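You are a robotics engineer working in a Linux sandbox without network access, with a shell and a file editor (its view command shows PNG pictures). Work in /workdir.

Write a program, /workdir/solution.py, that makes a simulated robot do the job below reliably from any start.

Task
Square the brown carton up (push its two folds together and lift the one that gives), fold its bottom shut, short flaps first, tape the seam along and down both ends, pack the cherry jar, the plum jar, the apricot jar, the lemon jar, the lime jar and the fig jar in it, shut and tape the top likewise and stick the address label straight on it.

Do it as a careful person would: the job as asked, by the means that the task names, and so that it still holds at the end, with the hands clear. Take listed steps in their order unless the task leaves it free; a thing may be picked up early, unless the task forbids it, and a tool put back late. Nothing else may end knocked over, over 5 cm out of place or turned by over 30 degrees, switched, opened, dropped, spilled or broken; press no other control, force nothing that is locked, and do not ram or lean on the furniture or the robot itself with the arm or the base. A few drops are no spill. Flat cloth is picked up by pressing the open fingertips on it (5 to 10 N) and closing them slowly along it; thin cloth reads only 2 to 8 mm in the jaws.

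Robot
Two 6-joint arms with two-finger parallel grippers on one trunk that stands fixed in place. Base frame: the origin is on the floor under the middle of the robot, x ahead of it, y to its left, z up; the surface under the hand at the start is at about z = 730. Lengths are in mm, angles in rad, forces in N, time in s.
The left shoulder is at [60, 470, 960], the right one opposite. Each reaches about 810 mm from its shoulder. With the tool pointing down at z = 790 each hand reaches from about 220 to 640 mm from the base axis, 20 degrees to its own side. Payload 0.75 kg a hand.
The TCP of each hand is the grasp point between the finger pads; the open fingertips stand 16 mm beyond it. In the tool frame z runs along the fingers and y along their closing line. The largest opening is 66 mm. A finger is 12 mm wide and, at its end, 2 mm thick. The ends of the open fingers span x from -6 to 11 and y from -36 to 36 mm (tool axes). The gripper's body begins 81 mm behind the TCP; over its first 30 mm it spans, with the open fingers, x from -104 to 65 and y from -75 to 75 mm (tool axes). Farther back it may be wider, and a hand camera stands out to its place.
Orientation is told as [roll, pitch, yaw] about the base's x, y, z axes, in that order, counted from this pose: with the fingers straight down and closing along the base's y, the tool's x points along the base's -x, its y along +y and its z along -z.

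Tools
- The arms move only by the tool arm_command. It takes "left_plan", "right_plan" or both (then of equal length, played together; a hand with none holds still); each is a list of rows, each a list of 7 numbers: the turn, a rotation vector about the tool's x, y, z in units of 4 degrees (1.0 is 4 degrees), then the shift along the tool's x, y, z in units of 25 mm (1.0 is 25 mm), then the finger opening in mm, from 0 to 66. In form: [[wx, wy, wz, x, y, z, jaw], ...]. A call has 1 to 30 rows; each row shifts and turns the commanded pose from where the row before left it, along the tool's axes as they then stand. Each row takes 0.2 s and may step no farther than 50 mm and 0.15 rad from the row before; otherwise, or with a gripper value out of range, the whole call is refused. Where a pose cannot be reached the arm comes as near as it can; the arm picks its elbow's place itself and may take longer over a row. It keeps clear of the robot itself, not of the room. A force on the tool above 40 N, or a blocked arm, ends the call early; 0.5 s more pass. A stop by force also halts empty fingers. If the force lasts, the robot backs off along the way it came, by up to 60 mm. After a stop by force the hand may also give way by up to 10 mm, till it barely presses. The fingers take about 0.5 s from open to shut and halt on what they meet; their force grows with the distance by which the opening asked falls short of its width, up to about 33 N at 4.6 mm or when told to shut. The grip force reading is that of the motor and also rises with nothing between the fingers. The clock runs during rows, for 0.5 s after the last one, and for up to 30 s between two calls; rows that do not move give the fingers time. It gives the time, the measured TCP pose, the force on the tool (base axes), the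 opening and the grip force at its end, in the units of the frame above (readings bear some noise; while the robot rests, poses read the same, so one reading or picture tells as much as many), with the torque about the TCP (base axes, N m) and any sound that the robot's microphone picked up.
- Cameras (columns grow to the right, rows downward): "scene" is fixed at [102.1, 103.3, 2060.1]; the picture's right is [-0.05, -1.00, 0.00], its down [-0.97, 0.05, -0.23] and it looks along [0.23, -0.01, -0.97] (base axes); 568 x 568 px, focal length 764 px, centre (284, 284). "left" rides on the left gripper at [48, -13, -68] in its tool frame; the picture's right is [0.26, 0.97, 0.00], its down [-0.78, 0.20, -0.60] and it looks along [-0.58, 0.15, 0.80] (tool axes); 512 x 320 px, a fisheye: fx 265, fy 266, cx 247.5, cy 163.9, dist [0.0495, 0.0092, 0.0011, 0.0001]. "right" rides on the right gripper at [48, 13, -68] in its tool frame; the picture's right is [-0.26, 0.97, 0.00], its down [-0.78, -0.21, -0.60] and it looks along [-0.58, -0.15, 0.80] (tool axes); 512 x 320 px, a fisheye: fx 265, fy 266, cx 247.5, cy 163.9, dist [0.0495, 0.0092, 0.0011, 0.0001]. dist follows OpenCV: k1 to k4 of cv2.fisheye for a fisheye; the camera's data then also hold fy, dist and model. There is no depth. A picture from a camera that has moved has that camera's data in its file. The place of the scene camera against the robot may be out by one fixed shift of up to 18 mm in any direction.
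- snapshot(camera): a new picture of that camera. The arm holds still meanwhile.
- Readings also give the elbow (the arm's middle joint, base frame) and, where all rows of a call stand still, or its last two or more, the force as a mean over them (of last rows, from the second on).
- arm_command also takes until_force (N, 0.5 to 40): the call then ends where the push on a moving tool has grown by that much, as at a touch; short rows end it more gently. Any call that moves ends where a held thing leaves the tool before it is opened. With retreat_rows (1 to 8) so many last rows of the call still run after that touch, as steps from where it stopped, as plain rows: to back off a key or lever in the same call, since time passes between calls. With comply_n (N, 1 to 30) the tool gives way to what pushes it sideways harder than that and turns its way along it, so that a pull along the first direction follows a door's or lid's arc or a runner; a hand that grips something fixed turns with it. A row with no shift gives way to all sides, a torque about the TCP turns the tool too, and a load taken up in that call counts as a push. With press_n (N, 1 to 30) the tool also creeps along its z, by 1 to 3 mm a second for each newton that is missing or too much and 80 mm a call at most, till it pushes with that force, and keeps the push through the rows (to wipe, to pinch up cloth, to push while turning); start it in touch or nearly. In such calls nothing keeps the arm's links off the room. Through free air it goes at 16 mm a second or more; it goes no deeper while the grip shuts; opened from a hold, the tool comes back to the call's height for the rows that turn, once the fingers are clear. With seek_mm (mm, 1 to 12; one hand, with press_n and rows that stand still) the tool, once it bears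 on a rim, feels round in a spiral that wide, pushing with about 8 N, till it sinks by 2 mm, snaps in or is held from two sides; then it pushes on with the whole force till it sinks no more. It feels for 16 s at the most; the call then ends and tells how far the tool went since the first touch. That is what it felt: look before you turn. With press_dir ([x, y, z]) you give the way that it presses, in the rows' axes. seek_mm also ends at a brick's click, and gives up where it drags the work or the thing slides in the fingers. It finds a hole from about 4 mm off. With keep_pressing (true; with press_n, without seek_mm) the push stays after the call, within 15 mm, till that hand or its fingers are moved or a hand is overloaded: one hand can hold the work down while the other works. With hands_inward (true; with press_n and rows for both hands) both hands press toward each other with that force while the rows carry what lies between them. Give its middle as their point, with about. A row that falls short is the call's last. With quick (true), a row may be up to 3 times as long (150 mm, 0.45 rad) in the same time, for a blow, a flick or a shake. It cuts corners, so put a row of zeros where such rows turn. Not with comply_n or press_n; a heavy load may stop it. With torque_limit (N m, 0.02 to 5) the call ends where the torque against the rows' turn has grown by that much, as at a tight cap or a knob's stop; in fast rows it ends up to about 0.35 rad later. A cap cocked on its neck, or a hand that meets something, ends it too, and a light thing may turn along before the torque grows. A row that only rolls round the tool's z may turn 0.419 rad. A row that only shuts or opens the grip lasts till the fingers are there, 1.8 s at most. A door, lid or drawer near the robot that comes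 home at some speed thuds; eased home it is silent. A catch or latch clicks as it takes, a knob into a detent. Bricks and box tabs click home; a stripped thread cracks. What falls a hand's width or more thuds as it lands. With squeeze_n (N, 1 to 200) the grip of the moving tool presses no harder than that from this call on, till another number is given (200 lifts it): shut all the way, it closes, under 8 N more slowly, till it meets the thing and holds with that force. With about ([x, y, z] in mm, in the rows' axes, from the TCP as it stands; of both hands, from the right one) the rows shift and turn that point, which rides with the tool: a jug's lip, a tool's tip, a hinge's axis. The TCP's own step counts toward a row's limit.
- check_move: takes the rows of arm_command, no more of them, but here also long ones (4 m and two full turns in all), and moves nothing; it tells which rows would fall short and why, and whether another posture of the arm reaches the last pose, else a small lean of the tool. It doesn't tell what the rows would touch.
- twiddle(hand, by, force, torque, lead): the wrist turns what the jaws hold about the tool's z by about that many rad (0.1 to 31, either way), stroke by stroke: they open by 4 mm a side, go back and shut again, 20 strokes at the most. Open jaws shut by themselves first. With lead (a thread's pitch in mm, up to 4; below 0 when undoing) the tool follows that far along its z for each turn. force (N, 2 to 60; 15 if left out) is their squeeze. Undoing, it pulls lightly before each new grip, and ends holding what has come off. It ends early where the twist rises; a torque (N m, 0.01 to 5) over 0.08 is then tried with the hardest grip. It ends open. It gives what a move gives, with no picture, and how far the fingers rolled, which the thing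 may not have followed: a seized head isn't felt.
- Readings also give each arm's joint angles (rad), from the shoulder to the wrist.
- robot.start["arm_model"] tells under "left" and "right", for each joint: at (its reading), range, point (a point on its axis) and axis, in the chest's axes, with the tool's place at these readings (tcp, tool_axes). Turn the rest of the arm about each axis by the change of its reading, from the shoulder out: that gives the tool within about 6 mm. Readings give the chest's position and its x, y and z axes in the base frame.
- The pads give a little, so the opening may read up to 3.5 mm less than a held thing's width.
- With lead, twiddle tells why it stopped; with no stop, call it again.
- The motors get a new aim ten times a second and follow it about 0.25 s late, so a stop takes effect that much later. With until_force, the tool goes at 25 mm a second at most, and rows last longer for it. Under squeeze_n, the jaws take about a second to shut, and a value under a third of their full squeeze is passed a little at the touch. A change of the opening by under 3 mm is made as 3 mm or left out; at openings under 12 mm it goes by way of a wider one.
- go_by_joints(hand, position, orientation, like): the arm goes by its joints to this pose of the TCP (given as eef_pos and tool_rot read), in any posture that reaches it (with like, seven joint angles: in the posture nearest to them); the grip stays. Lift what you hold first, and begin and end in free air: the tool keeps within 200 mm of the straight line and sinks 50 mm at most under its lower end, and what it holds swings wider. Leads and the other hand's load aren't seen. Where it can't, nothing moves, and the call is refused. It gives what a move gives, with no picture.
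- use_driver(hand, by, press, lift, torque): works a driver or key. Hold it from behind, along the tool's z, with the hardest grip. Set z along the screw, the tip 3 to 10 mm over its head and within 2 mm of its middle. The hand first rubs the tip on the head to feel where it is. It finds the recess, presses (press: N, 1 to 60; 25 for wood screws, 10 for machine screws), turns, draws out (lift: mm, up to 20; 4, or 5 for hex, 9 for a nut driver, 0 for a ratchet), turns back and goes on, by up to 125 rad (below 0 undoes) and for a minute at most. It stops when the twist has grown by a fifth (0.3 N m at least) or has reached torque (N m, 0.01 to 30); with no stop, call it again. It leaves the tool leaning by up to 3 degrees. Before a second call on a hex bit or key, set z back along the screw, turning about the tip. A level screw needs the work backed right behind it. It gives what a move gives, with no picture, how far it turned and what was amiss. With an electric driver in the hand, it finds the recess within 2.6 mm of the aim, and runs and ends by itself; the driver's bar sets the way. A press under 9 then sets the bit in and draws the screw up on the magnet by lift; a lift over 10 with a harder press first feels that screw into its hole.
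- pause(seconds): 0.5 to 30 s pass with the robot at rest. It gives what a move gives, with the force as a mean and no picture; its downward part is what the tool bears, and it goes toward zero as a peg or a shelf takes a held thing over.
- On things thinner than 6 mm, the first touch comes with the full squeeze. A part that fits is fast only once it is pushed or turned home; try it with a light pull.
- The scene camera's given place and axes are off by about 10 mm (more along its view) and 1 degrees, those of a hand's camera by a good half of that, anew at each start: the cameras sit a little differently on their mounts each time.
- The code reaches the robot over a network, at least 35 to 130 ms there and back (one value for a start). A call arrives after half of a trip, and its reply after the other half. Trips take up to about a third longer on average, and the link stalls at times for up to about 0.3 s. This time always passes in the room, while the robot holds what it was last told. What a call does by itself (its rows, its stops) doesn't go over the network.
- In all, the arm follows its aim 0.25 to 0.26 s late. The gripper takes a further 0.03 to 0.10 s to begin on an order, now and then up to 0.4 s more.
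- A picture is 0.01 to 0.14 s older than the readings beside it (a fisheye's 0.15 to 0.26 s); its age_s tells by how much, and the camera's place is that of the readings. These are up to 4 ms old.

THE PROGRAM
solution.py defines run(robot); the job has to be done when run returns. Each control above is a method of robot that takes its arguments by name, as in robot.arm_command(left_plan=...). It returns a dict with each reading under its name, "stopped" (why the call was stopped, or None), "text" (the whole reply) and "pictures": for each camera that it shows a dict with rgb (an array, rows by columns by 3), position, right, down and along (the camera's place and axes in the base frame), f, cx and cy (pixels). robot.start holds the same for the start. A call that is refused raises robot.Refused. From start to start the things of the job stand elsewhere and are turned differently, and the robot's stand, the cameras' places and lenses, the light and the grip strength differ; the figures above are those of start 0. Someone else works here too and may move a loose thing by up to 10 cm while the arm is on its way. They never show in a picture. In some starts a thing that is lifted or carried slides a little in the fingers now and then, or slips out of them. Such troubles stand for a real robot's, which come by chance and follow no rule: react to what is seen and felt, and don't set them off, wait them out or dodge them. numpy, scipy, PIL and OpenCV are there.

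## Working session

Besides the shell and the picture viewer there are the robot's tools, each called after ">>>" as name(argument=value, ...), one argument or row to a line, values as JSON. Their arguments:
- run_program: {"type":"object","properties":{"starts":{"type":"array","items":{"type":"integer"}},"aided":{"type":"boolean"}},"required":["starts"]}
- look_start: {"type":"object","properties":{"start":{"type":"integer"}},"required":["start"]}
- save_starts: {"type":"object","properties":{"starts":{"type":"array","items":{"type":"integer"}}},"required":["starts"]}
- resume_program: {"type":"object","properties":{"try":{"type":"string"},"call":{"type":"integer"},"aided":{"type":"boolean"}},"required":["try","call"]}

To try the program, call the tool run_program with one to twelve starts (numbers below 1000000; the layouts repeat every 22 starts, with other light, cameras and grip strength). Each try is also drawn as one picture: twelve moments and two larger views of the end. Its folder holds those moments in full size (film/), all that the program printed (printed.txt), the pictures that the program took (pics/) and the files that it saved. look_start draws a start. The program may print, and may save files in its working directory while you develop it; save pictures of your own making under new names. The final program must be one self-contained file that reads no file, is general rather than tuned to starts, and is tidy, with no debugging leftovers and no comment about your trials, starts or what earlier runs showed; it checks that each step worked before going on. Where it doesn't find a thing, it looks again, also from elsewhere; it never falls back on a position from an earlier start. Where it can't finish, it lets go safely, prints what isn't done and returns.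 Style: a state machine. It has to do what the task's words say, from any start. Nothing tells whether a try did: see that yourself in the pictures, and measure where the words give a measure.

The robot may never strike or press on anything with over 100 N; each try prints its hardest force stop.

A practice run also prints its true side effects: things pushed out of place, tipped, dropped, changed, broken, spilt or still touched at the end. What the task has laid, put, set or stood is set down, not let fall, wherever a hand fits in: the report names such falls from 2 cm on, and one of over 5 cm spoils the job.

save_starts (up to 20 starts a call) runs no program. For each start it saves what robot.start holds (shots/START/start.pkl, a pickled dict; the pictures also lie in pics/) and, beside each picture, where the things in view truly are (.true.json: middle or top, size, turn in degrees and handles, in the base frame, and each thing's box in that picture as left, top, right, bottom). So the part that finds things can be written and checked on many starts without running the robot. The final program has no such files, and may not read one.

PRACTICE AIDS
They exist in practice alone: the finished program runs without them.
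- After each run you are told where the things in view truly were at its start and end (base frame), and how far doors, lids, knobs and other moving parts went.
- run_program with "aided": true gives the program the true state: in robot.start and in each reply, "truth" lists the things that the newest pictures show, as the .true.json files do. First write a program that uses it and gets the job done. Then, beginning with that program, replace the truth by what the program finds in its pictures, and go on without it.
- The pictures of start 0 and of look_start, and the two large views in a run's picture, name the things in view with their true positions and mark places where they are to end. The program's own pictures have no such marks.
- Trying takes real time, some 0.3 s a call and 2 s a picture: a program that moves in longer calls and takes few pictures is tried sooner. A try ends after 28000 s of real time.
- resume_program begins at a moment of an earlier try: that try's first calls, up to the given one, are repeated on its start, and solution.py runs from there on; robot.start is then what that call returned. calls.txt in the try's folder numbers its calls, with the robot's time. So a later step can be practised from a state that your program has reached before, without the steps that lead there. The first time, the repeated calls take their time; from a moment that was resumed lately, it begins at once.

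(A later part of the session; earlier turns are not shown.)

```bash
cd /workdir; cat src/b_jars.py src/c_fit.py
```

```text
# ---------------------------------------------------------------- finding the jars

JARS = ('cherry', 'plum', 'apricot', 'lemon', 'lime', 'fig')
LID_COLOURS = {'cherry': (0.72, 0.13, 0.16), 'plum': (0.40, 0.20, 0.55), 'apricot': (0.95, 0.48, 0.14),
               'lemon': (0.92, 0.78, 0.16), 'lime': (0.30, 0.58, 0.20), 'fig': (0.40, 0.25, 0.19)}
JAR_RADIUS, LID_RADIUS, JAR_HEIGHT = 24.0, 23.0, 46.0
LID_LEVEL = TABLE + JAR_HEIGHT


def balanced(picture):
    """The picture with the table's colour made 1, 1, 1."""
    if not hasattr(picture, 'white'):
        rgb = picture.rgb[::4, ::4].reshape(-1, 3).astype(float) + 1
        pale = rgb[rgb.min(1) > 0.72 * rgb.max(1)]
        pale = pale if len(pale) > 100 else rgb
        picture.white = np.median(pale[pale.sum(1) >= np.percentile(pale.sum(1), 70)], axis=0)
    return (picture.rgb / picture.white).astype(np.float32)


def plan_view(picture, low, high, z, step):
    """The picture as it lies on a level: its colours, where it shows anything, and the points."""
    xs, ys = np.meshgrid(np.arange(low[0], high[0], step), np.arange(low[1], high[1], step), indexing='ij')
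    points = np.stack([xs, ys, np.full(xs.shape, z)], -1)
    pixels = picture.project(points)
    sight = points - picture.T[:3, 3]
    steep = -sight[..., 2] > 0.42 * np.linalg.norm(sight, axis=-1)
    return sample(balanced(picture), pixels), picture.shows(pixels) & steep, points


def lid_candidates(picture, low, high, z):
    """Places where an even, coloured disc of a lid's size stands out from all that is round it."""
    step = 2.0
    colours, shown, points = plan_view(picture, low, high, z, step)
    image = np.log(cv2.GaussianBlur(colours, (0, 0), 0.8) + 0.08)
    disc = cv2.circle(np.zeros((19, 19), np.float32), (9, 9), 9, 1.0, -1)
    disc /= disc.sum()
    mean = cv2.filter2D(image, -1, disc)
    spread = np.sqrt(np.maximum(cv2.filter2D(image * image, -1, disc) - mean * mean, 0).sum(-1))
    contrast = [np.linalg.norm(np.roll(image, np.round(14 * level(a)[:2]).astype(int), (0, 1)) - mean, axis=-1)
                for a in range(0, 360, 20)]
    score = np.percentile(contrast, 15, axis=0) / (spread + 0.04) * shown * (np.ptp(mean, axis=-1) > 0.06)
    peaks = (score == cv2.dilate(score, np.ones((15, 15), np.uint8))) & (score > 1.0)
    return points[peaks][np.argsort(-score[peaks])[:14]]


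def trace_lid(picture, centre):
    """Fit the lid's rim near a guess; its near half may not show against the jar. Gives its middle and its colour, or None."""
    image = balanced(picture)
    angles = np.radians(np.arange(0, 360, 9))
    ways = np.stack([np.cos(angles), np.sin(angles), 0 * angles], -1)
    terms = np.stack([np.cos(angles), np.sin(angles), 1 + 0 * angles, np.cos(2 * angles), np.sin(2 * angles)], -1)
    radii, far = np.arange(12, 34, 0.5), ways @ unit(centre - picture.T[:3, 3]) > -0.1
    for _ in range(3):
        pixels = picture.project(centre + ways[:, None] * radii[:, None])
        profile = sample(image, pixels)
        inner = sum(np.roll(profile[:, :8].mean(1, keepdims=True), k, 0) for k in (-1, 0, 1)) / 3
        change = np.linalg.norm(profile - inner, axis=-1) / (np.linalg.norm(inner, axis=-1) + 1e-3)
        slope = cv2.GaussianBlur(np.gradient(change, axis=1), (7, 1), 1.0)
        onset = radii[np.argmax(slope / (0.12 + change) * np.exp(-0.5 * ((radii - LID_RADIUS) / 7) ** 2), axis=1), None]
        slope = np.where(np.abs(radii - onset - 1) <= 3, slope, 0)
        peak = np.maximum(slope - 0.6 * slope.max(1, keepdims=True), 1e-9)
        rim = peak @ radii / peak.sum(1) - LID_RADIUS
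        seen = picture.shows(pixels[:, 24]) & (slope.max(1) > 0.006)
        weight = trust = seen * np.minimum(slope.max(1) / 0.03, 1)
        for _ in range(6):
            normal = terms.T * weight @ terms + np.diag([0.01, 0.01, 0.5, 3, 3])
            fit = np.linalg.solve(normal, terms.T * weight @ rim)
            miss = rim - terms @ fit
            weight = trust / (1 + (miss / 0.8) ** 2)
        centre = centre + vec(fit[0], fit[1], 0)
    good = seen & (np.abs(miss) < 1.3)
    if max(good.mean(), good[far].mean() - 0.1) > 0.72 and abs(fit[2]) < 3.5 and np.hypot(*fit[:2]) < 2:
        return centre, np.median(profile[:, :6].reshape(-1, 3), axis=0)
    return None


def lid_misfit(colour, name):
    """How badly a colour fits that of a jar's lid, in any light and under any glare; under 1 it fits."""
    parts = np.column_stack([LID_COLOURS[name], np.ones(3)])
    light, glare = np.clip(np.linalg.lstsq(parts, colour, rcond=None)[0], (0.15, -0.05), (1.5, 0.75))
    miss = np.linalg.norm(parts @ (light, glare) - colour) / (np.ptp(colour) + 0.1) + 0.06 * abs(math.log(light))
    return miss / 0.27 if np.ptp(colour) > 0.04 else 9.0


def lid_name(colour):
    return min(JARS, key=lambda name: lid_misfit(colour, name))


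def find_lids(picture, low=(170, -380), high=(760, 480), z=LID_LEVEL):
    """The lids that a picture shows, as (middle, colour)."""
    found = []
    for guess in lid_candidates(picture, low, high, z):
        lid = trace_lid(picture, guess)
        if lid and lid_misfit(lid[1], lid_name(lid[1])) < 1 and all(np.linalg.norm(lid[0] - other) > 20 for other, _ in found):
            found.append(lid)
    return found


def bare_spots(picture):
    """Places on the table, at the level of a lid, where the picture shows room for a jar."""
    colours, shown, points = plan_view(picture, (190, -350), (700, 430), TABLE, 5.0)
    bare = shown & (colours.min(2) > 0.5) & (np.ptp(colours, axis=2) < 0.14)
    room = cv2.distanceTransform(np.pad(bare, 1).astype(np.uint8), cv2.DIST_L2, 5)[1:-1, 1:-1] * 5
    return points[::3, ::3][room[::3, ::3] > 44] + JAR_HEIGHT * Z


# ---------------------------------------------------------------- calibration

JOINT_DOUBT = np.radians([1.5, 0.5, 0.7, 4.0, 0.7, 5.0])
MOUNT_DOUBT = vec(5, 5, 12, 0.008, 0.008, 0.008)
SCENE_DOUBT = vec(14, 14, 24, 0.016, 0.016, 0.016)
FINGER_CORNERS = {'left': np.array([[8, -35, 16], [8, 32.5, 16]]), 'right': np.array([[8, -32.5, 16], [8, 35, 16]])}


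def finger_corners(pictures):
    """The pixels of the open fingers' far corners. The fingers are what stays dark in all of a hand's pictures."""
    light = np.max([balanced(picture).max(2) for picture in pictures], axis=0)
    light = cv2.resize(cv2.GaussianBlur(light, (0, 0), 0.7), None, fx=4, fy=4, interpolation=cv2.INTER_LINEAR)
    dark = cv2.morphologyEx((light < 0.6 * np.median(light[:600, 700:1300])).astype(np.uint8), cv2.MORPH_OPEN, np.ones((3, 3)))
    _, parts = cv2.connectedComponents(dark)
    corners = []
    for root, outward in ((parts[720:, 40:360], vec(0.6, -0.8)), (parts[720:, 1680:2000], vec(-0.6, -0.8))):
        if not root.any():
            raise Trouble('the fingers do not show in the hand camera')
        pixels = (np.argwhere(parts == np.bincount(root[root > 0]).argmax())[:, ::-1] + 0.5) / 4 - 0.5
        reach = pixels @ outward
        corners.append(pixels[reach > reach.max() - 1.5].mean(0))
    return np.array(corners)


def adjust(rig, sightings, corners, jars, noise):
    """Fit the joints' offsets, the cameras' mounts and the jars' places to (picture, jar, pixel) sightings."""
    names = list(jars)
    pictures = list(dict.fromkeys(picture for picture, _, _ in sightings))
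    doubt = np.concatenate([JOINT_DOUBT, MOUNT_DOUBT] * 2 + [SCENE_DOUBT, np.full(2 * len(names), 60.0)])

    def misses(x):
        v = x * doubt
        for arm, part in zip(rig.arms.values(), v[:24].reshape(2, 12)):
            arm.offset, arm.mount = part[:6], pose(part[6:9], spin(part[9:]))
        rig.scene_shift = pose(v[24:27], spin(v[27:30]))
        for picture in pictures:
            rig.place(picture)
        places = {name: jars[name] + (*shift, 0) for name, shift in zip(names, v[30:].reshape(-1, 2))}
        miss = [picture.project(places[name]) - pixel for picture, name, pixel in sightings]
        for picture, pixels in corners:
            side = picture.camera
            miss += list((picture.project(FINGER_CORNERS[side], MOUNT[side] @ rig[side].mount) - pixels) / 5)
        return np.array(miss), places

    def residuals(x, scale):
        miss = misses(x)[0] / scale
        size = np.linalg.norm(miss, axis=1, keepdims=True) + 1e-9
        return np.concatenate([(miss * np.sqrt(4 * np.log1p(size ** 2 / 4)) / size).ravel(), x])

    x = np.zeros(len(doubt))
    for scale in (8 * noise, 3 * noise, noise):
        x = least_squares(residuals, x, args=(scale,), max_nfev=15, ftol=1e-4).x
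    miss, places = misses(x)
    return places, np.linalg.norm(miss, axis=1)


def calibrate(rig, pictures):
    """Learn the errors of both arms and of all cameras from the lids in many pictures. Gives the jars' places."""
    seen = [(picture, lid_name(colour), middle) for picture in pictures for middle, colour in find_lids(picture)]
    jars = {name: np.median([middle for _, other, middle in seen if other == name], axis=0)
            for name in JARS if sum(other == name for _, other, _ in seen) >= 2}
    if len(jars) < 4:
        raise Trouble('too few jars in view to calibrate the arms')
    by_hand = [[picture for picture in pictures if picture.camera == side] for side in SIDE]
    corners = [(views[0], finger_corners(views)) for views in by_hand]
    jars, _ = adjust(rig, [(p, name, p.project(middle)) for p, name, middle in seen if name in jars], corners, jars, 1.0)
    for picture in pictures:
        rig.place(picture)
    lids = [(picture, name, trace_lid(picture, jars[name])) for picture in pictures for name in jars]
    sightings = [(picture, name, picture.project(lid[0])) for picture, name, lid in lids if lid]
    jars, miss = adjust(rig, sightings, corners, jars, 0.6)
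    for side in SIDE:
        if sum(m < 1.5 and picture.camera == side for m, (picture, _, _) in zip(miss, sightings)) < 10:
            raise Trouble(f'too few sightings to calibrate the {side} arm')
    return jars


# ---------------------------------------------------------------- fitting shapes to pictures

CORNERS = np.array([(a, b, c) for a in (-1, 1) for b in (-1, 1) for c in (-1, 1)], float)
CIRCLE = np.array([level(a) for a in range(0, 360, 10)])
BALL = np.array([level(a) * cos(b) + Z * sin(b) for a in range(0, 360, 45) for b in (-90, -45, 0, 45, 90)])
JAR_SHAPE = np.vstack([(JAR_RADIUS + 3) * CIRCLE + z * Z for z in (2, -JAR_HEIGHT)])


def warmth(colours):
    red, _, blue = np.moveaxis(colours, -1, 0)
    return (red - blue) / (red + blue + 0.03)


def is_brown(colours):
    """From -1 to 1, how surely each pixel shows card. A dark one may show something in front of it."""
    sure = np.clip(np.minimum(warmth(colours) - 0.15, 0.62 - warmth(colours)) / 0.06, -1, 1)
    return np.maximum(sure, -np.clip(colours.mean(2) * 2.5 - 0.4, 0.15, 1)).astype(np.float32)


class View:
    """The part of a picture round a point, as a pinhole camera with so many mm to a pixel there would see it."""

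    def __init__(self, picture, centre, reach, scale):
        self.origin, self.half = picture.T[:3, 3], round(reach / scale)
        self.R, self.focal = aim(centre - self.origin, picture.T[:3, 1]), np.linalg.norm(centre - self.origin) / scale
        rays = np.stack(np.meshgrid(*[np.arange(-self.half, self.half + 1.0)] * 2, [self.focal]), -1)[:, :, 0]
        pixels = picture.project(self.origin + rays @ self.R.T)
        self.shown = picture.shows(pixels)
        self.colours = cv2.GaussianBlur(sample(balanced(picture), pixels), (0, 0), 0.8)
        light = np.sqrt(self.colours.mean(2)) * self.shown
        self.slopes = [np.minimum(np.abs(np.diff(light, axis=axis)) / scale, 0.04) / 0.04 - 0.15 for axis in (0, 1)]
        self.scale = scale

    def project(self, points):
        p = (points - self.origin) @ self.R
        return self.half + self.focal * p[:, :2] / np.maximum(p[:, 2:], 5)

    def draw(self, solids):
        """An image that holds the number, from 1 on, of the last of the convex solids that covers each pixel."""
        image = np.zeros(self.shown.shape, np.uint8)
        for number, points in enumerate(solids, 1):
            cv2.fillConvexPoly(image, cv2.convexHull(np.round(16 * self.project(points)).astype(np.int32)), number, shift=4)
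        return image

    def outline(self, points):
        """Points along the outline of a convex solid, and the outward direction at each of them in the view."""
        pixels = self.project(points)
        hull = cv2.convexHull(pixels.astype(np.float32), returnPoints=False).ravel()
        along, outward = [], []
        for a, b in zip(hull, np.roll(hull, -1)):
            length = np.linalg.norm(pixels[b] - pixels[a])
            n = min(int(length / 5 + 0.7), 80)
            along += [points[a] + (points[b] - points[a]) * (k + 0.5) / n for k in range(n)]
            outward += [(pixels[b] - pixels[a])[::-1] * (1, -1) / length] * n
        return np.reshape(along, (-1, 3)), np.reshape(outward, (-1, 2))

    def edge_support(self, image):
        """How much of the drawing's outlines, in mm, lies on edges in the picture."""
        return (self.slopes[0][image[1:] != image[:-1]].sum() + self.slopes[1][image[:, 1:] != image[:, :-1]].sum()) * self.scale

    def area_support(self, region, likeness):
        """The sum of the likeness over a region, in square mm."""
        return cv2.mean(likeness, region.view(np.uint8))[0] * np.count_nonzero(region) * self.scale ** 2


def climb(score, values, strides, sizes):
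    """Search for the values with the best score, along each of the strides in turn and in ever shorter steps."""
    best = score(values)
    for size in sizes:
        for stride in strides:
            for step in (size * stride, -size * stride):
                start = best
                while (trial := max((score(values + k * step), k) for k in (1, 2)))[0] > best:
                    best, values = trial[0], values + trial[1] * step
                if best > start:
                    break
    return values
```

```bash
cd /workdir; cat src/d_carton.py src/e_gun.py src/e_label.py
```

```text
# ---------------------------------------------------------------- the carton

LONG, SHORT, DEEP, FLAP, CARD = 210.0, 150.0, 112.0, 75.0, 3.0
SHORT_FLAPS, LONG_FLAPS = (0, 2), (1, 3)
BOTTOM_UP, UPRIGHT = TABLE + FLAP + DEEP, TABLE + CARD + DEEP  # the height of the upper rim


class Lying:
    """The carton flat or on its side. Its frame is on the table under the lower long wall, x toward its top end."""

    parts, strides, hinges = (), np.diag([4.0, 4, 1.5, 3]), [3]

    def __init__(self, x, y, yaw, opening):
        self.values, self.opening = vec(x, y, yaw, opening), opening
        self.T = pose([x, y, TABLE], turn(Z, yaw))
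        self.slope = vec(0, -cos(opening), sin(opening)) * SHORT
        self.middle = self.T @ pose(self.slope / 2)

    def changed(self, values):
        return Lying(*values)

    def bent(self, hinge):
        """The values with other openings and the same middle."""
        return [vec(*apply(self.middle, cos(a) * SHORT / 2 * Y)[:2], self.values[2], a) for a in (2, *range(10, 111, 8))]

    def plates(self, eye):
        """The corners of each wall with its two flaps, in the order in which they cover each other."""
        along, slant = vec(DEEP / 2 + FLAP, 0, 0), turn(X, -self.opening)
        lower, upper = (CORNERS * (along + (0, 105, 1.6)) + lift for lift in (1.6 * Z, self.slope + 3.6 * Z + 1.6 * unit(self.slope)))
        ends = [(CORNERS * (along + (-4, 75, 1.6))) @ slant.T + self.slope / 2 + 3 * Z + side * (105 + 1.6 * sin(self.opening)) * Y
                for side in (-1, 1)]
        ends = ends if apply(inv(self.middle), eye) @ slant[:, 2] > 0 else ends[::-1]
        return [apply(self.T, plate) for plate in (lower, *ends, upper)]

    def block(self):
        return Block(self.middle, [DEEP / 2 + FLAP, (LONG + abs(self.slope[1])) / 2, self.slope[2] / 2 + 8])


class Standing:
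    """The carton on one end. Its frame is in the middle of the upper rim, x along the long walls.

    The upper flaps are numbered from +x round to the left; their angles count inward from upright.
    """

    strides, hinges = np.vstack([np.diag([4.0, 4, 2, 2, 5, 5, 5, 5]), [0, 0, 2, -2, 0, 0, 0, 0]]), [5, 7, 4, 6]

    def __init__(self, x, y, yaw, skew, *flaps, rim):
        self.values, self.yaw, self.skew, self.flaps, self.rim = vec(x, y, yaw, skew, *flaps), yaw, skew, vec(*flaps), rim
        self.T = pose([x, y, rim], turn(Z, yaw))
        self.u, self.v, self.upright = self.T[:3, 0], self.T[:3, 1], rim == UPRIGHT

    def flap(self, i, angle=None):
        """A flap's frame: in the middle of its hinge, y out of its outer face and z toward its edge."""
        sign = 1 if i < 2 else -1
        if i in SHORT_FLAPS:
            place, outward = vec(sign * 106, 0, -4), sign * level(self.skew)
        else:
            place, outward = sign * 76 * level(90 + self.skew), sign * Y
        return self.T @ pose(place, aim(Z, outward) @ turn(X, self.flaps[i] if angle is None else angle))

    def changed(self, values):
        return Standing(*values, rim=self.rim)

    def bent(self, hinge):
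        """The values with one flap at other angles."""
        return [np.where(np.arange(8) == hinge, a, self.values) for a in range(-66, 91, 6)]

    def plates(self, eye):
        """The corners of the floor, if there is one yet, of each wall and of each upper flap, in the order in which they cover each other."""
        height, shear = (self.rim - TABLE) / 2, np.array([X, level(90 + self.skew), Z])
        floor = [CORNERS * (105, 75, 1) - (2 * height - 5) * Z] * self.upright
        walls = [CORNERS * half + middle for sign in (1, -1) for half, middle in
                 (((1.6, 76, height - 2), (106.5 * sign, 0, -height - 2)), ((106, 1.6, height), (0, 76.5 * sign, -height)))]
        walls.sort(key=lambda wall: (apply(inv(self.T), eye) - wall.mean(0))[:2] @ unit(wall.mean(0)[:2]))
        frames = [self.flap(i) for i in range(4)]
        order = sorted(range(4), key=lambda i: (apply(inv(frames[i]), eye)[1] > 0, i % 2, -np.linalg.norm(frames[i][:3, 3] - eye)))
        flaps = [apply(frames[i], CORNERS * ((71, 102)[i % 2], 1.6, FLAP / 2) + FLAP / 2 * Z) for i in order]
        return [apply(self.T, plate @ shear) for plate in floor + walls] + flaps

    def folded(self, angles):
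        return Standing(*self.values[:4], *[angles.get(i, a) for i, a in enumerate(self.flaps)], rim=self.rim)

    def stands_at(self, place, mm, deg):
        return np.linalg.norm(self.values[:2] - place[:2]) < mm and abs(self.yaw - place[2]) < deg

    def block(self):
        out = FLAP * np.sin(np.radians(np.clip(-self.flaps, 0, 90)))
        top = self.rim + FLAP * max(map(cos, self.flaps))
        return Block(shifted(self.T, ((top + TABLE) / 2 - self.rim) * Z),
                     [108 + out[::2].max(), 78 + out[1::2].max(), (top - TABLE) / 2])

    @cached_property
    def parts(self):
        """Blocks that cover the walls and the upper flaps closely."""
        body = Block(shifted(self.T, (TABLE - self.rim) / 2 * Z), [108, 78, (self.rim - TABLE) / 2])
        return [body] + [Block(self.flap(i) @ pose(FLAP / 2 * Z), [(SHORT, LONG)[i % 2] / 2, 2, FLAP / 2]) for i in range(4)]


def middle_of(carton):
    return np.vstack(carton.plates(Z)).mean(0)


class CartonFit:
    """How well cartons near a guess fit the brown shape and its edges in some pictures, at so many mm to a pixel.

    What the clutter covers, a list of convex solids, tells nothing.
    """

    def __init__(self, pictures, guess, scale, clutter):
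        reach = np.linalg.norm(np.vstack(guess.plates(Z)) - middle_of(guess), axis=1).max() + 20 * scale - 10
        self.guess, self.views = guess, [View(picture, middle_of(guess), reach, scale) for picture in pictures]
        self.browns = [is_brown(view.colours) * (view.shown & (view.draw(clutter) == 0)) for view in self.views]

    def drawings(self, values):
        carton = self.guess.changed(values)
        return [view.draw(carton.plates(view.origin)) for view in self.views]

    def score(self, values):
        doubt = np.abs(values - self.guess.values) / np.abs(self.guess.strides).max(0)
        return sum(view.area_support(image > 0, brown) + 4 * view.edge_support(image)
                   for view, brown, image in zip(self.views, self.browns, self.drawings(values))) - 60 * np.sqrt(doubt).sum() * len(self.views)

    def agreement(self, values):
        """The share of the brown shape that agrees with the carton's outline."""
        wrong = right = 0
        for brown, image in zip(self.browns, self.drawings(values)):
            rim = (cv2.dilate(image, np.ones((21, 21))) > 0) & (image == 0)
            wrong += np.sum((image > 0) & (brown < -0.5)) + np.sum(rim & (brown > 0.5))
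            right += np.sum((image > 0) & (brown > 0))
        return (right - wrong) / max(right, 1)

    def climb(self, values, hinges, sizes):
        """Better values near these; of the hinges only those listed may bend."""
        fixed = [hinge for hinge in self.guess.hinges if hinge not in hinges]
        return climb(self.score, values, [stride for stride in self.guess.strides if not stride[fixed].any()], sizes)


def fit_carton(pictures, guess, hinges, clutter=()):
    """The carton near a guess that best fits the pictures, with some hinges free to be at any angle; and how well it agrees."""
    values = CartonFit(pictures, guess, 4.0, clutter).climb(guess.values, (), (4, 2, 1, 0.5))
    fit = CartonFit(pictures, guess.changed(values), 1.6, clutter)
    values = fit.climb(values, (), (0.5, 0.25))
    for hinge in hinges:
        values = max([values, *guess.changed(values).bent(hinge)], key=fit.score)
    values = fit.climb(values, guess.hinges if hinges else (), (0.5, 0.25, 0.25, 0.12))
    return guess.changed(values), fit.agreement(values)


def spot_carton(pictures, guess):
    """The guess, moved to the largest patch that the pictures agree to be brown, and turned to fit it."""
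    views = [plan_view(picture, (100, -400), (800, 700), middle_of(guess)[2], 8.0) for picture in pictures]
    brown = sum(shown * (is_brown(colours) > 0) for colours, shown, _ in views) / (sum(shown for _, shown, _ in views) + 0.5)
    brown = cv2.GaussianBlur(np.float32(brown), (0, 0), 10, borderType=cv2.BORDER_CONSTANT)
    place, values = views[0][2][np.unravel_index(brown.argmax(), brown.shape)], guess.values.copy()
    values[:2] += (place - middle_of(guess))[:2]
    pictures = sorted(pictures, key=lambda picture: -picture.shows(picture.project(place + 150 * CIRCLE)).sum())[:3]
    fit = CartonFit(pictures, guess.changed(values), 6.0, ())
    turned = [fit.climb(values + a * np.eye(len(values))[2], (), (4, 2, 1)) for a in range(-45, 46, 15)]
    return guess.changed(max(turned, key=fit.score))


# ---------------------------------------------------------------- the tape gun
# Its frame is in the roller's middle: x away from the handle, y to the side of the roll, z along the roller.


def gun_grip(droop):
    """The gun's pose in the tool's axes when it hangs so far from square to the fingers."""
    return pose(-4 * Z, turn(Y, -droop) @ turn(X, 180)) @ pose([182, -32, 0])


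GUN_GRASP = inv(gun_grip(35))  # slanted, so that the gun's weight can turn it but little before its handle meets the hand
GUN_BALLS = np.array([[0, 0, 0, 28], [-20, 25, 0, 28], [-106, 58, 0, 58], [-200, 32, 0, 20], [-280, 32, 0, 20]], float)


def gun_load(grip):
    return np.column_stack([apply(grip, GUN_BALLS[:, :3]), GUN_BALLS[:, 3]])


GRIP_YIELD = 2.5  # degrees for each N m
BY_WALL, ON_TOP = 120.5, 14.5  # the roller's middle when it touches an end wall or the top
# The stages of taping: the roller's place along the seam and its height, the gun's slant, and the force on the roller.
# The roller would stick at the carton's edges, so at each of them it leaves the carton and lands anew.
ROLLER_WAY = {'to near end': [(-160, 40, 95, 0, 0), (-129, -50, 95, 0, 0)],
              'near end': [(-BY_WALL, -50, 95, -12, 0), (-BY_WALL, -27, 95, -12, 0), (-BY_WALL, -8, 95, -12, 0)],
              'to top': [(-126, 4, 95, 0, 0), (-126, 16, 95, 0, 0), (-116, 30, 92, 0, 0), (-95, 24, 92, 0, 0)],
              'first half': [(-95, ON_TOP, 92, 0, 1), (-93, ON_TOP, 92, 0, 6), (-70, ON_TOP, 92, 0, 8), (-10, ON_TOP, 86, 0, 8)],
              'second half': [(50, ON_TOP, 83, 0, 8), (102, ON_TOP, 80, 0, 8)],
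              'to far end': [(112, 24, 76, 0, 0), (128, 20, 62, 0, 0), (132, 4, 46, 0, 0), (128, -6, 36, 0, 0)],
              'far end': [(BY_WALL, -7, 36, 12, 0), (BY_WALL, -28, 36, 12, 0), (BY_WALL, -50, 36, 12, 0)],
              'cut': [(BY_WALL, -50, 56, 12, 0), (BY_WALL, -50, 62, 12, 0)],
              'away': [(142, -42, 56, 0, 0), (140, 35, 60, 0, 0)]}

HANDLE = ((CORNERS * (58, 4, 9))[:, None] + 7 * BALL).reshape(-1, 3) + (-228, 32, 0)
ROLL_MIDDLE = vec(-104.5, 60.5, 0)
ROLL_FACE = ROLL_MIDDLE + 55 * CIRCLE + 23.7 * Z
ROLL = np.vstack([ROLL_FACE, ROLL_FACE * (1, 1, -1)])
GUN_LEVEL = TABLE + 29


def gun_edges(view, gun, reach):
    """Points on the gun's outlines, their outward directions, how many pixels farther out an edge lies, and how clear it is."""
    red, green, _ = np.moveaxis(view.colours, -1, 0)
    tints, redness = np.dstack([np.sqrt(view.colours), warmth(view.colours)]), np.minimum((red - green) / (red + green + 0.03), 0.3)
    offsets, beside_handle, found = np.linspace(-reach, reach, 4 * reach + 1), view.draw([apply(gun, HANDLE)]) == 0, []
    for solid, image, free in ((ROLL, tints, beside_handle), (ROLL_FACE, tints, beside_handle), (HANDLE, redness, True)):
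        points, outward = view.outline(apply(gun, solid))
        pixels = view.project(points)[:, None] + outward[:, None] * offsets[:, None]
        seen = sample(np.uint8(view.shown & free), pixels, cv2.BORDER_CONSTANT).all(1)
        slope = np.linalg.norm(np.gradient(np.atleast_3d(sample(image, pixels)), axis=1), axis=-1)
        slope = cv2.GaussianBlur(slope, (5, 3), 1.0) * np.exp(-0.5 * (offsets / reach) ** 2)
        found.append([part[seen] for part in (points, outward, offsets[slope.argmax(1)], np.minimum(slope.max(1) / 0.01, 1))])
    return map(np.concatenate, zip(*found))


def trace_gun(view, guess, doubt):
    """Fit the gun's outlines near a guess that may be off by so many mm and degrees about its grip.

    Gives its pose and the share of the outlines that lies on edges.
    """
    grip, x = pose(GUN_GRASP[:3, 3]), np.zeros(6)

    def placed(values):
        return guess @ grip @ pose(values[:3] * doubt[:3], spin(np.radians(values[3:] * doubt[3:]))) @ inv(grip)

    for reach in (20, 12, 8, 5, 4, 3):
        points, outward, miss, clear = gun_edges(view, placed(x), reach)
        moved = [view.project(apply(placed(x + way / 100) @ inv(placed(x)), points)) for way in np.eye(6)]
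        slopes, step = np.column_stack([100 * ((pixels - view.project(points)) * outward).sum(1) for pixels in moved]), np.zeros(6)
        for width in np.maximum(reach / 4 * 0.8 ** np.arange(12), 1):
            weight = clear / (1 + ((miss - slopes @ step) / width) ** 2) ** 2 / width ** 2 / 10
            step = np.linalg.solve(slopes.T * weight @ slopes + np.eye(6), slopes.T * weight @ miss - x)
        x = x + step
    return placed(x), np.sum(clear * (np.abs(miss - slopes @ step) < 1.5)) / max(len(miss), 40)


def held_gun(picture, hand, last):
    """The gun's pose in the axes of the hand whose own picture shows it, or None. It is likely to be near its last one."""
    view = View(picture, apply(hand @ last, [-175, 32, 16]), 75, 0.4)
    fits = [trace_gun(view, hand @ grip, vec(6, 2, 5, 1, 8, 3)) for grip in (last, *map(gun_grip, (35, 42, 49, 56)))]
    gun, share = max(fits, key=lambda fit: fit[1] - 0.008 * apart(fit[0], hand @ last)[1])
    return inv(hand) @ gun if share > 0.68 else None


def spot_gun(picture):
    """The pose of the gun where it lies on the table, or None: an orange ring with a red middle, and a red handle."""
    step = 4.0
    colours, shown, points = plan_view(picture, (150, -300), (800, 900), GUN_LEVEL + 20, step)
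    red, green, blue = np.moveaxis(colours, -1, 0)
    hue, warm = (green - blue) / (np.abs(red - blue) + 0.01), shown & (warmth(colours) > 0.2)
    is_red, is_orange = (np.float32(warm & mask) for mask in (hue < 0.22, (hue > 0.26) & (hue < 0.8)))
    radius = step * np.hypot(*np.mgrid[-14:15, -14:15])
    hub, ring = (mask / np.float32(mask.sum()) for mask in (radius < 35, (radius > 41) & (radius < 54)))
    score = np.minimum(cv2.filter2D(is_red, -1, hub), cv2.filter2D(is_orange, -1, ring))
    middle, line = points[np.unravel_index(score.argmax(), score.shape)], np.linspace((-290, 32, 0), (-170, 32, 0), 20)
    poses = [pose(middle - 20 * Z, turn(Z, yaw)) @ pose(-ROLL_MIDDLE) for yaw in range(0, 360, 3)]
    reds = sample(cv2.blur(is_red, (5, 5)), np.array([(apply(T, line) - points[0, 0])[:, 1::-1] / step for T in poses])).mean(1)
    if score.max() < 0.45 or reds.max() < 0.4:
        return None
    guess = poses[reds.argmax()]
    gun, share = trace_gun(View(picture, apply(guess, [-170, 45, 0]), 170, 0.9), guess, vec(10, 10, 2, 0.3, 0.3, 4))
    return gun if share > 0.5 else None


# ---------------------------------------------------------------- the label
# Its frame is in its middle, x from the end that overhangs the feeder to the other one.

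LABEL_HALF, LABEL_LEVEL = vec(57, 38), TABLE + 75


def feeder_blocks(label):
    """The feeder, and the end of the label that stands out from it."""
    return [Block(label @ pose([24, 0, -38]), [60, 61, 38]), Block(label, [*LABEL_HALF, 1])]


LABEL_TILT, LABEL_PINCH = 22, vec(-40, 0, 0)


def label_holds(side):
    """Poses, in the label's frame, in which a hand pinches the free end from its own side."""
    return [tip(LABEL_PINCH, turn(Y, LABEL_TILT) @ turn(Z, -SIDE[side] * swing) @ aim(X, up * Z)) for swing in (30, 15, 45, 60, 75, 0) for up in (1, -1)]


def peel_path(label, hold):
    before = backed(hold, 35)
    return [label @ T for T in (shifted(before, 70 * Z), before, hold, shifted(hold, vec(-8, 0, 25)), shifted(hold, vec(0, 0, 110)))]


def lay_path(place, hold):
    """The far end of the label meets the carton first; the hand comes down about that end, and draws out."""
    arc = [about(LABEL_HALF[0] * X, Y, a) @ about(LABEL_PINCH, Y, -a) @ hold for a in (40, 22, 12, 4)]
    return [place @ T for T in (*arc, shifted(arc[-1], vec(-45, 0, 10)))]


def label_touches(side, place):
    """The poses in which a hand presses on the label, from its far end on, and keeps out of the other hand's way."""
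    toward, lean = (180, 25) if side == 'left' else (73, 42)
    return [place @ tip([along, 0, 1], aim(leaning(level(toward), lean), level(toward + 90))) for along in (48, 28, 8, -10, -30, -48)]


def spot_label(picture):
    """The label's pose on its feeder, or None: a pale oblong with a dark frame round three of its sides."""
    step, reach = 3.0, 29
    colours, shown, points = plan_view(picture, (360, -400), (840, 320), LABEL_LEVEL, step)
    light = np.where(shown, np.clip(colours.min(2), 0.4, 1.3), 0.8).astype(np.float32)
    grid = np.stack(np.meshgrid(*[np.arange(-reach, reach + 1) * step] * 2, [0], indexing='ij'), -1)[:, :, 0]
    best = 0.5, None
    for yaw in range(-48, 49, 4):
        a, b, _ = np.moveaxis(grid @ turn(Z, yaw), -1, 0)
        inside = (np.abs(a) < LABEL_HALF[0] - 1) & (np.abs(b) < LABEL_HALF[1] - 1) & (a > -20)
        frame = (-20 < a) & (a < 78) & (np.abs(b) < 56) & ((a > LABEL_HALF[0] + 1) | (np.abs(b) > LABEL_HALF[1] + 1))
        score = cv2.filter2D(light, -1, (inside / inside.sum() - frame / frame.sum()).astype(np.float32))
        if score.max() > best[0]:
            best = score.max(), pose(points[np.unravel_index(score.argmax(), score.shape)], turn(Z, yaw))
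    traced = None if best[1] is None else trace_label(picture, best[1])
    return best[1] if traced is None else traced


def trace_label(picture, label):
    """Fit the label's edges near a guess of its pose. Gives its pose, or None if too little of them shows."""
    light = balanced(picture).min(2)
    spots = [(a, b) for a in np.linspace(-50, 50, 15) for b in (-38, 38)] + [(a, b) for a in (-57, 57) for b in np.linspace(-32, 32, 11)]
    spots = np.array([(a, b, 0) for a, b in spots])
    outward = np.sign(spots) * (np.abs(spots) == (*LABEL_HALF, 1))
    terms = np.column_stack([outward[:, :2], np.cross(spots, outward)[:, 2]])
    for reach in (12, 6, 4):
        offsets = np.linspace(-reach, reach, 41)
        pixels = picture.project(apply(label, spots[:, None] + outward[:, None] * offsets[:, None]))
        profile = cv2.GaussianBlur(sample(light, pixels), (5, 1), 1.2)
        fall = np.gradient(np.maximum.accumulate(profile[:, ::-1], axis=1), axis=1)[:, ::-1]
        peak = np.maximum(fall - 0.6 * fall.max(1, keepdims=True), 1e-9)
        edge, seen = peak @ offsets / peak.sum(1), picture.shows(pixels[:, 20]) & (np.ptp(profile, axis=1) > 0.12)
        weight = seen.astype(float)
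        for _ in range(8):
            fit = np.linalg.solve(terms.T * weight @ terms + np.diag([0.01, 0.01, 10]), terms.T * weight @ edge)
            miss = edge - terms @ fit
            weight = seen / (1 + (miss / 1.0) ** 2)
        label = label @ pose([*fit[:2], 0], roll_z(fit[2]))
    good = seen & (np.abs(miss) < 2)
    return label if good[:30].sum() > 14 and good[30:].sum() > 6 else None
```

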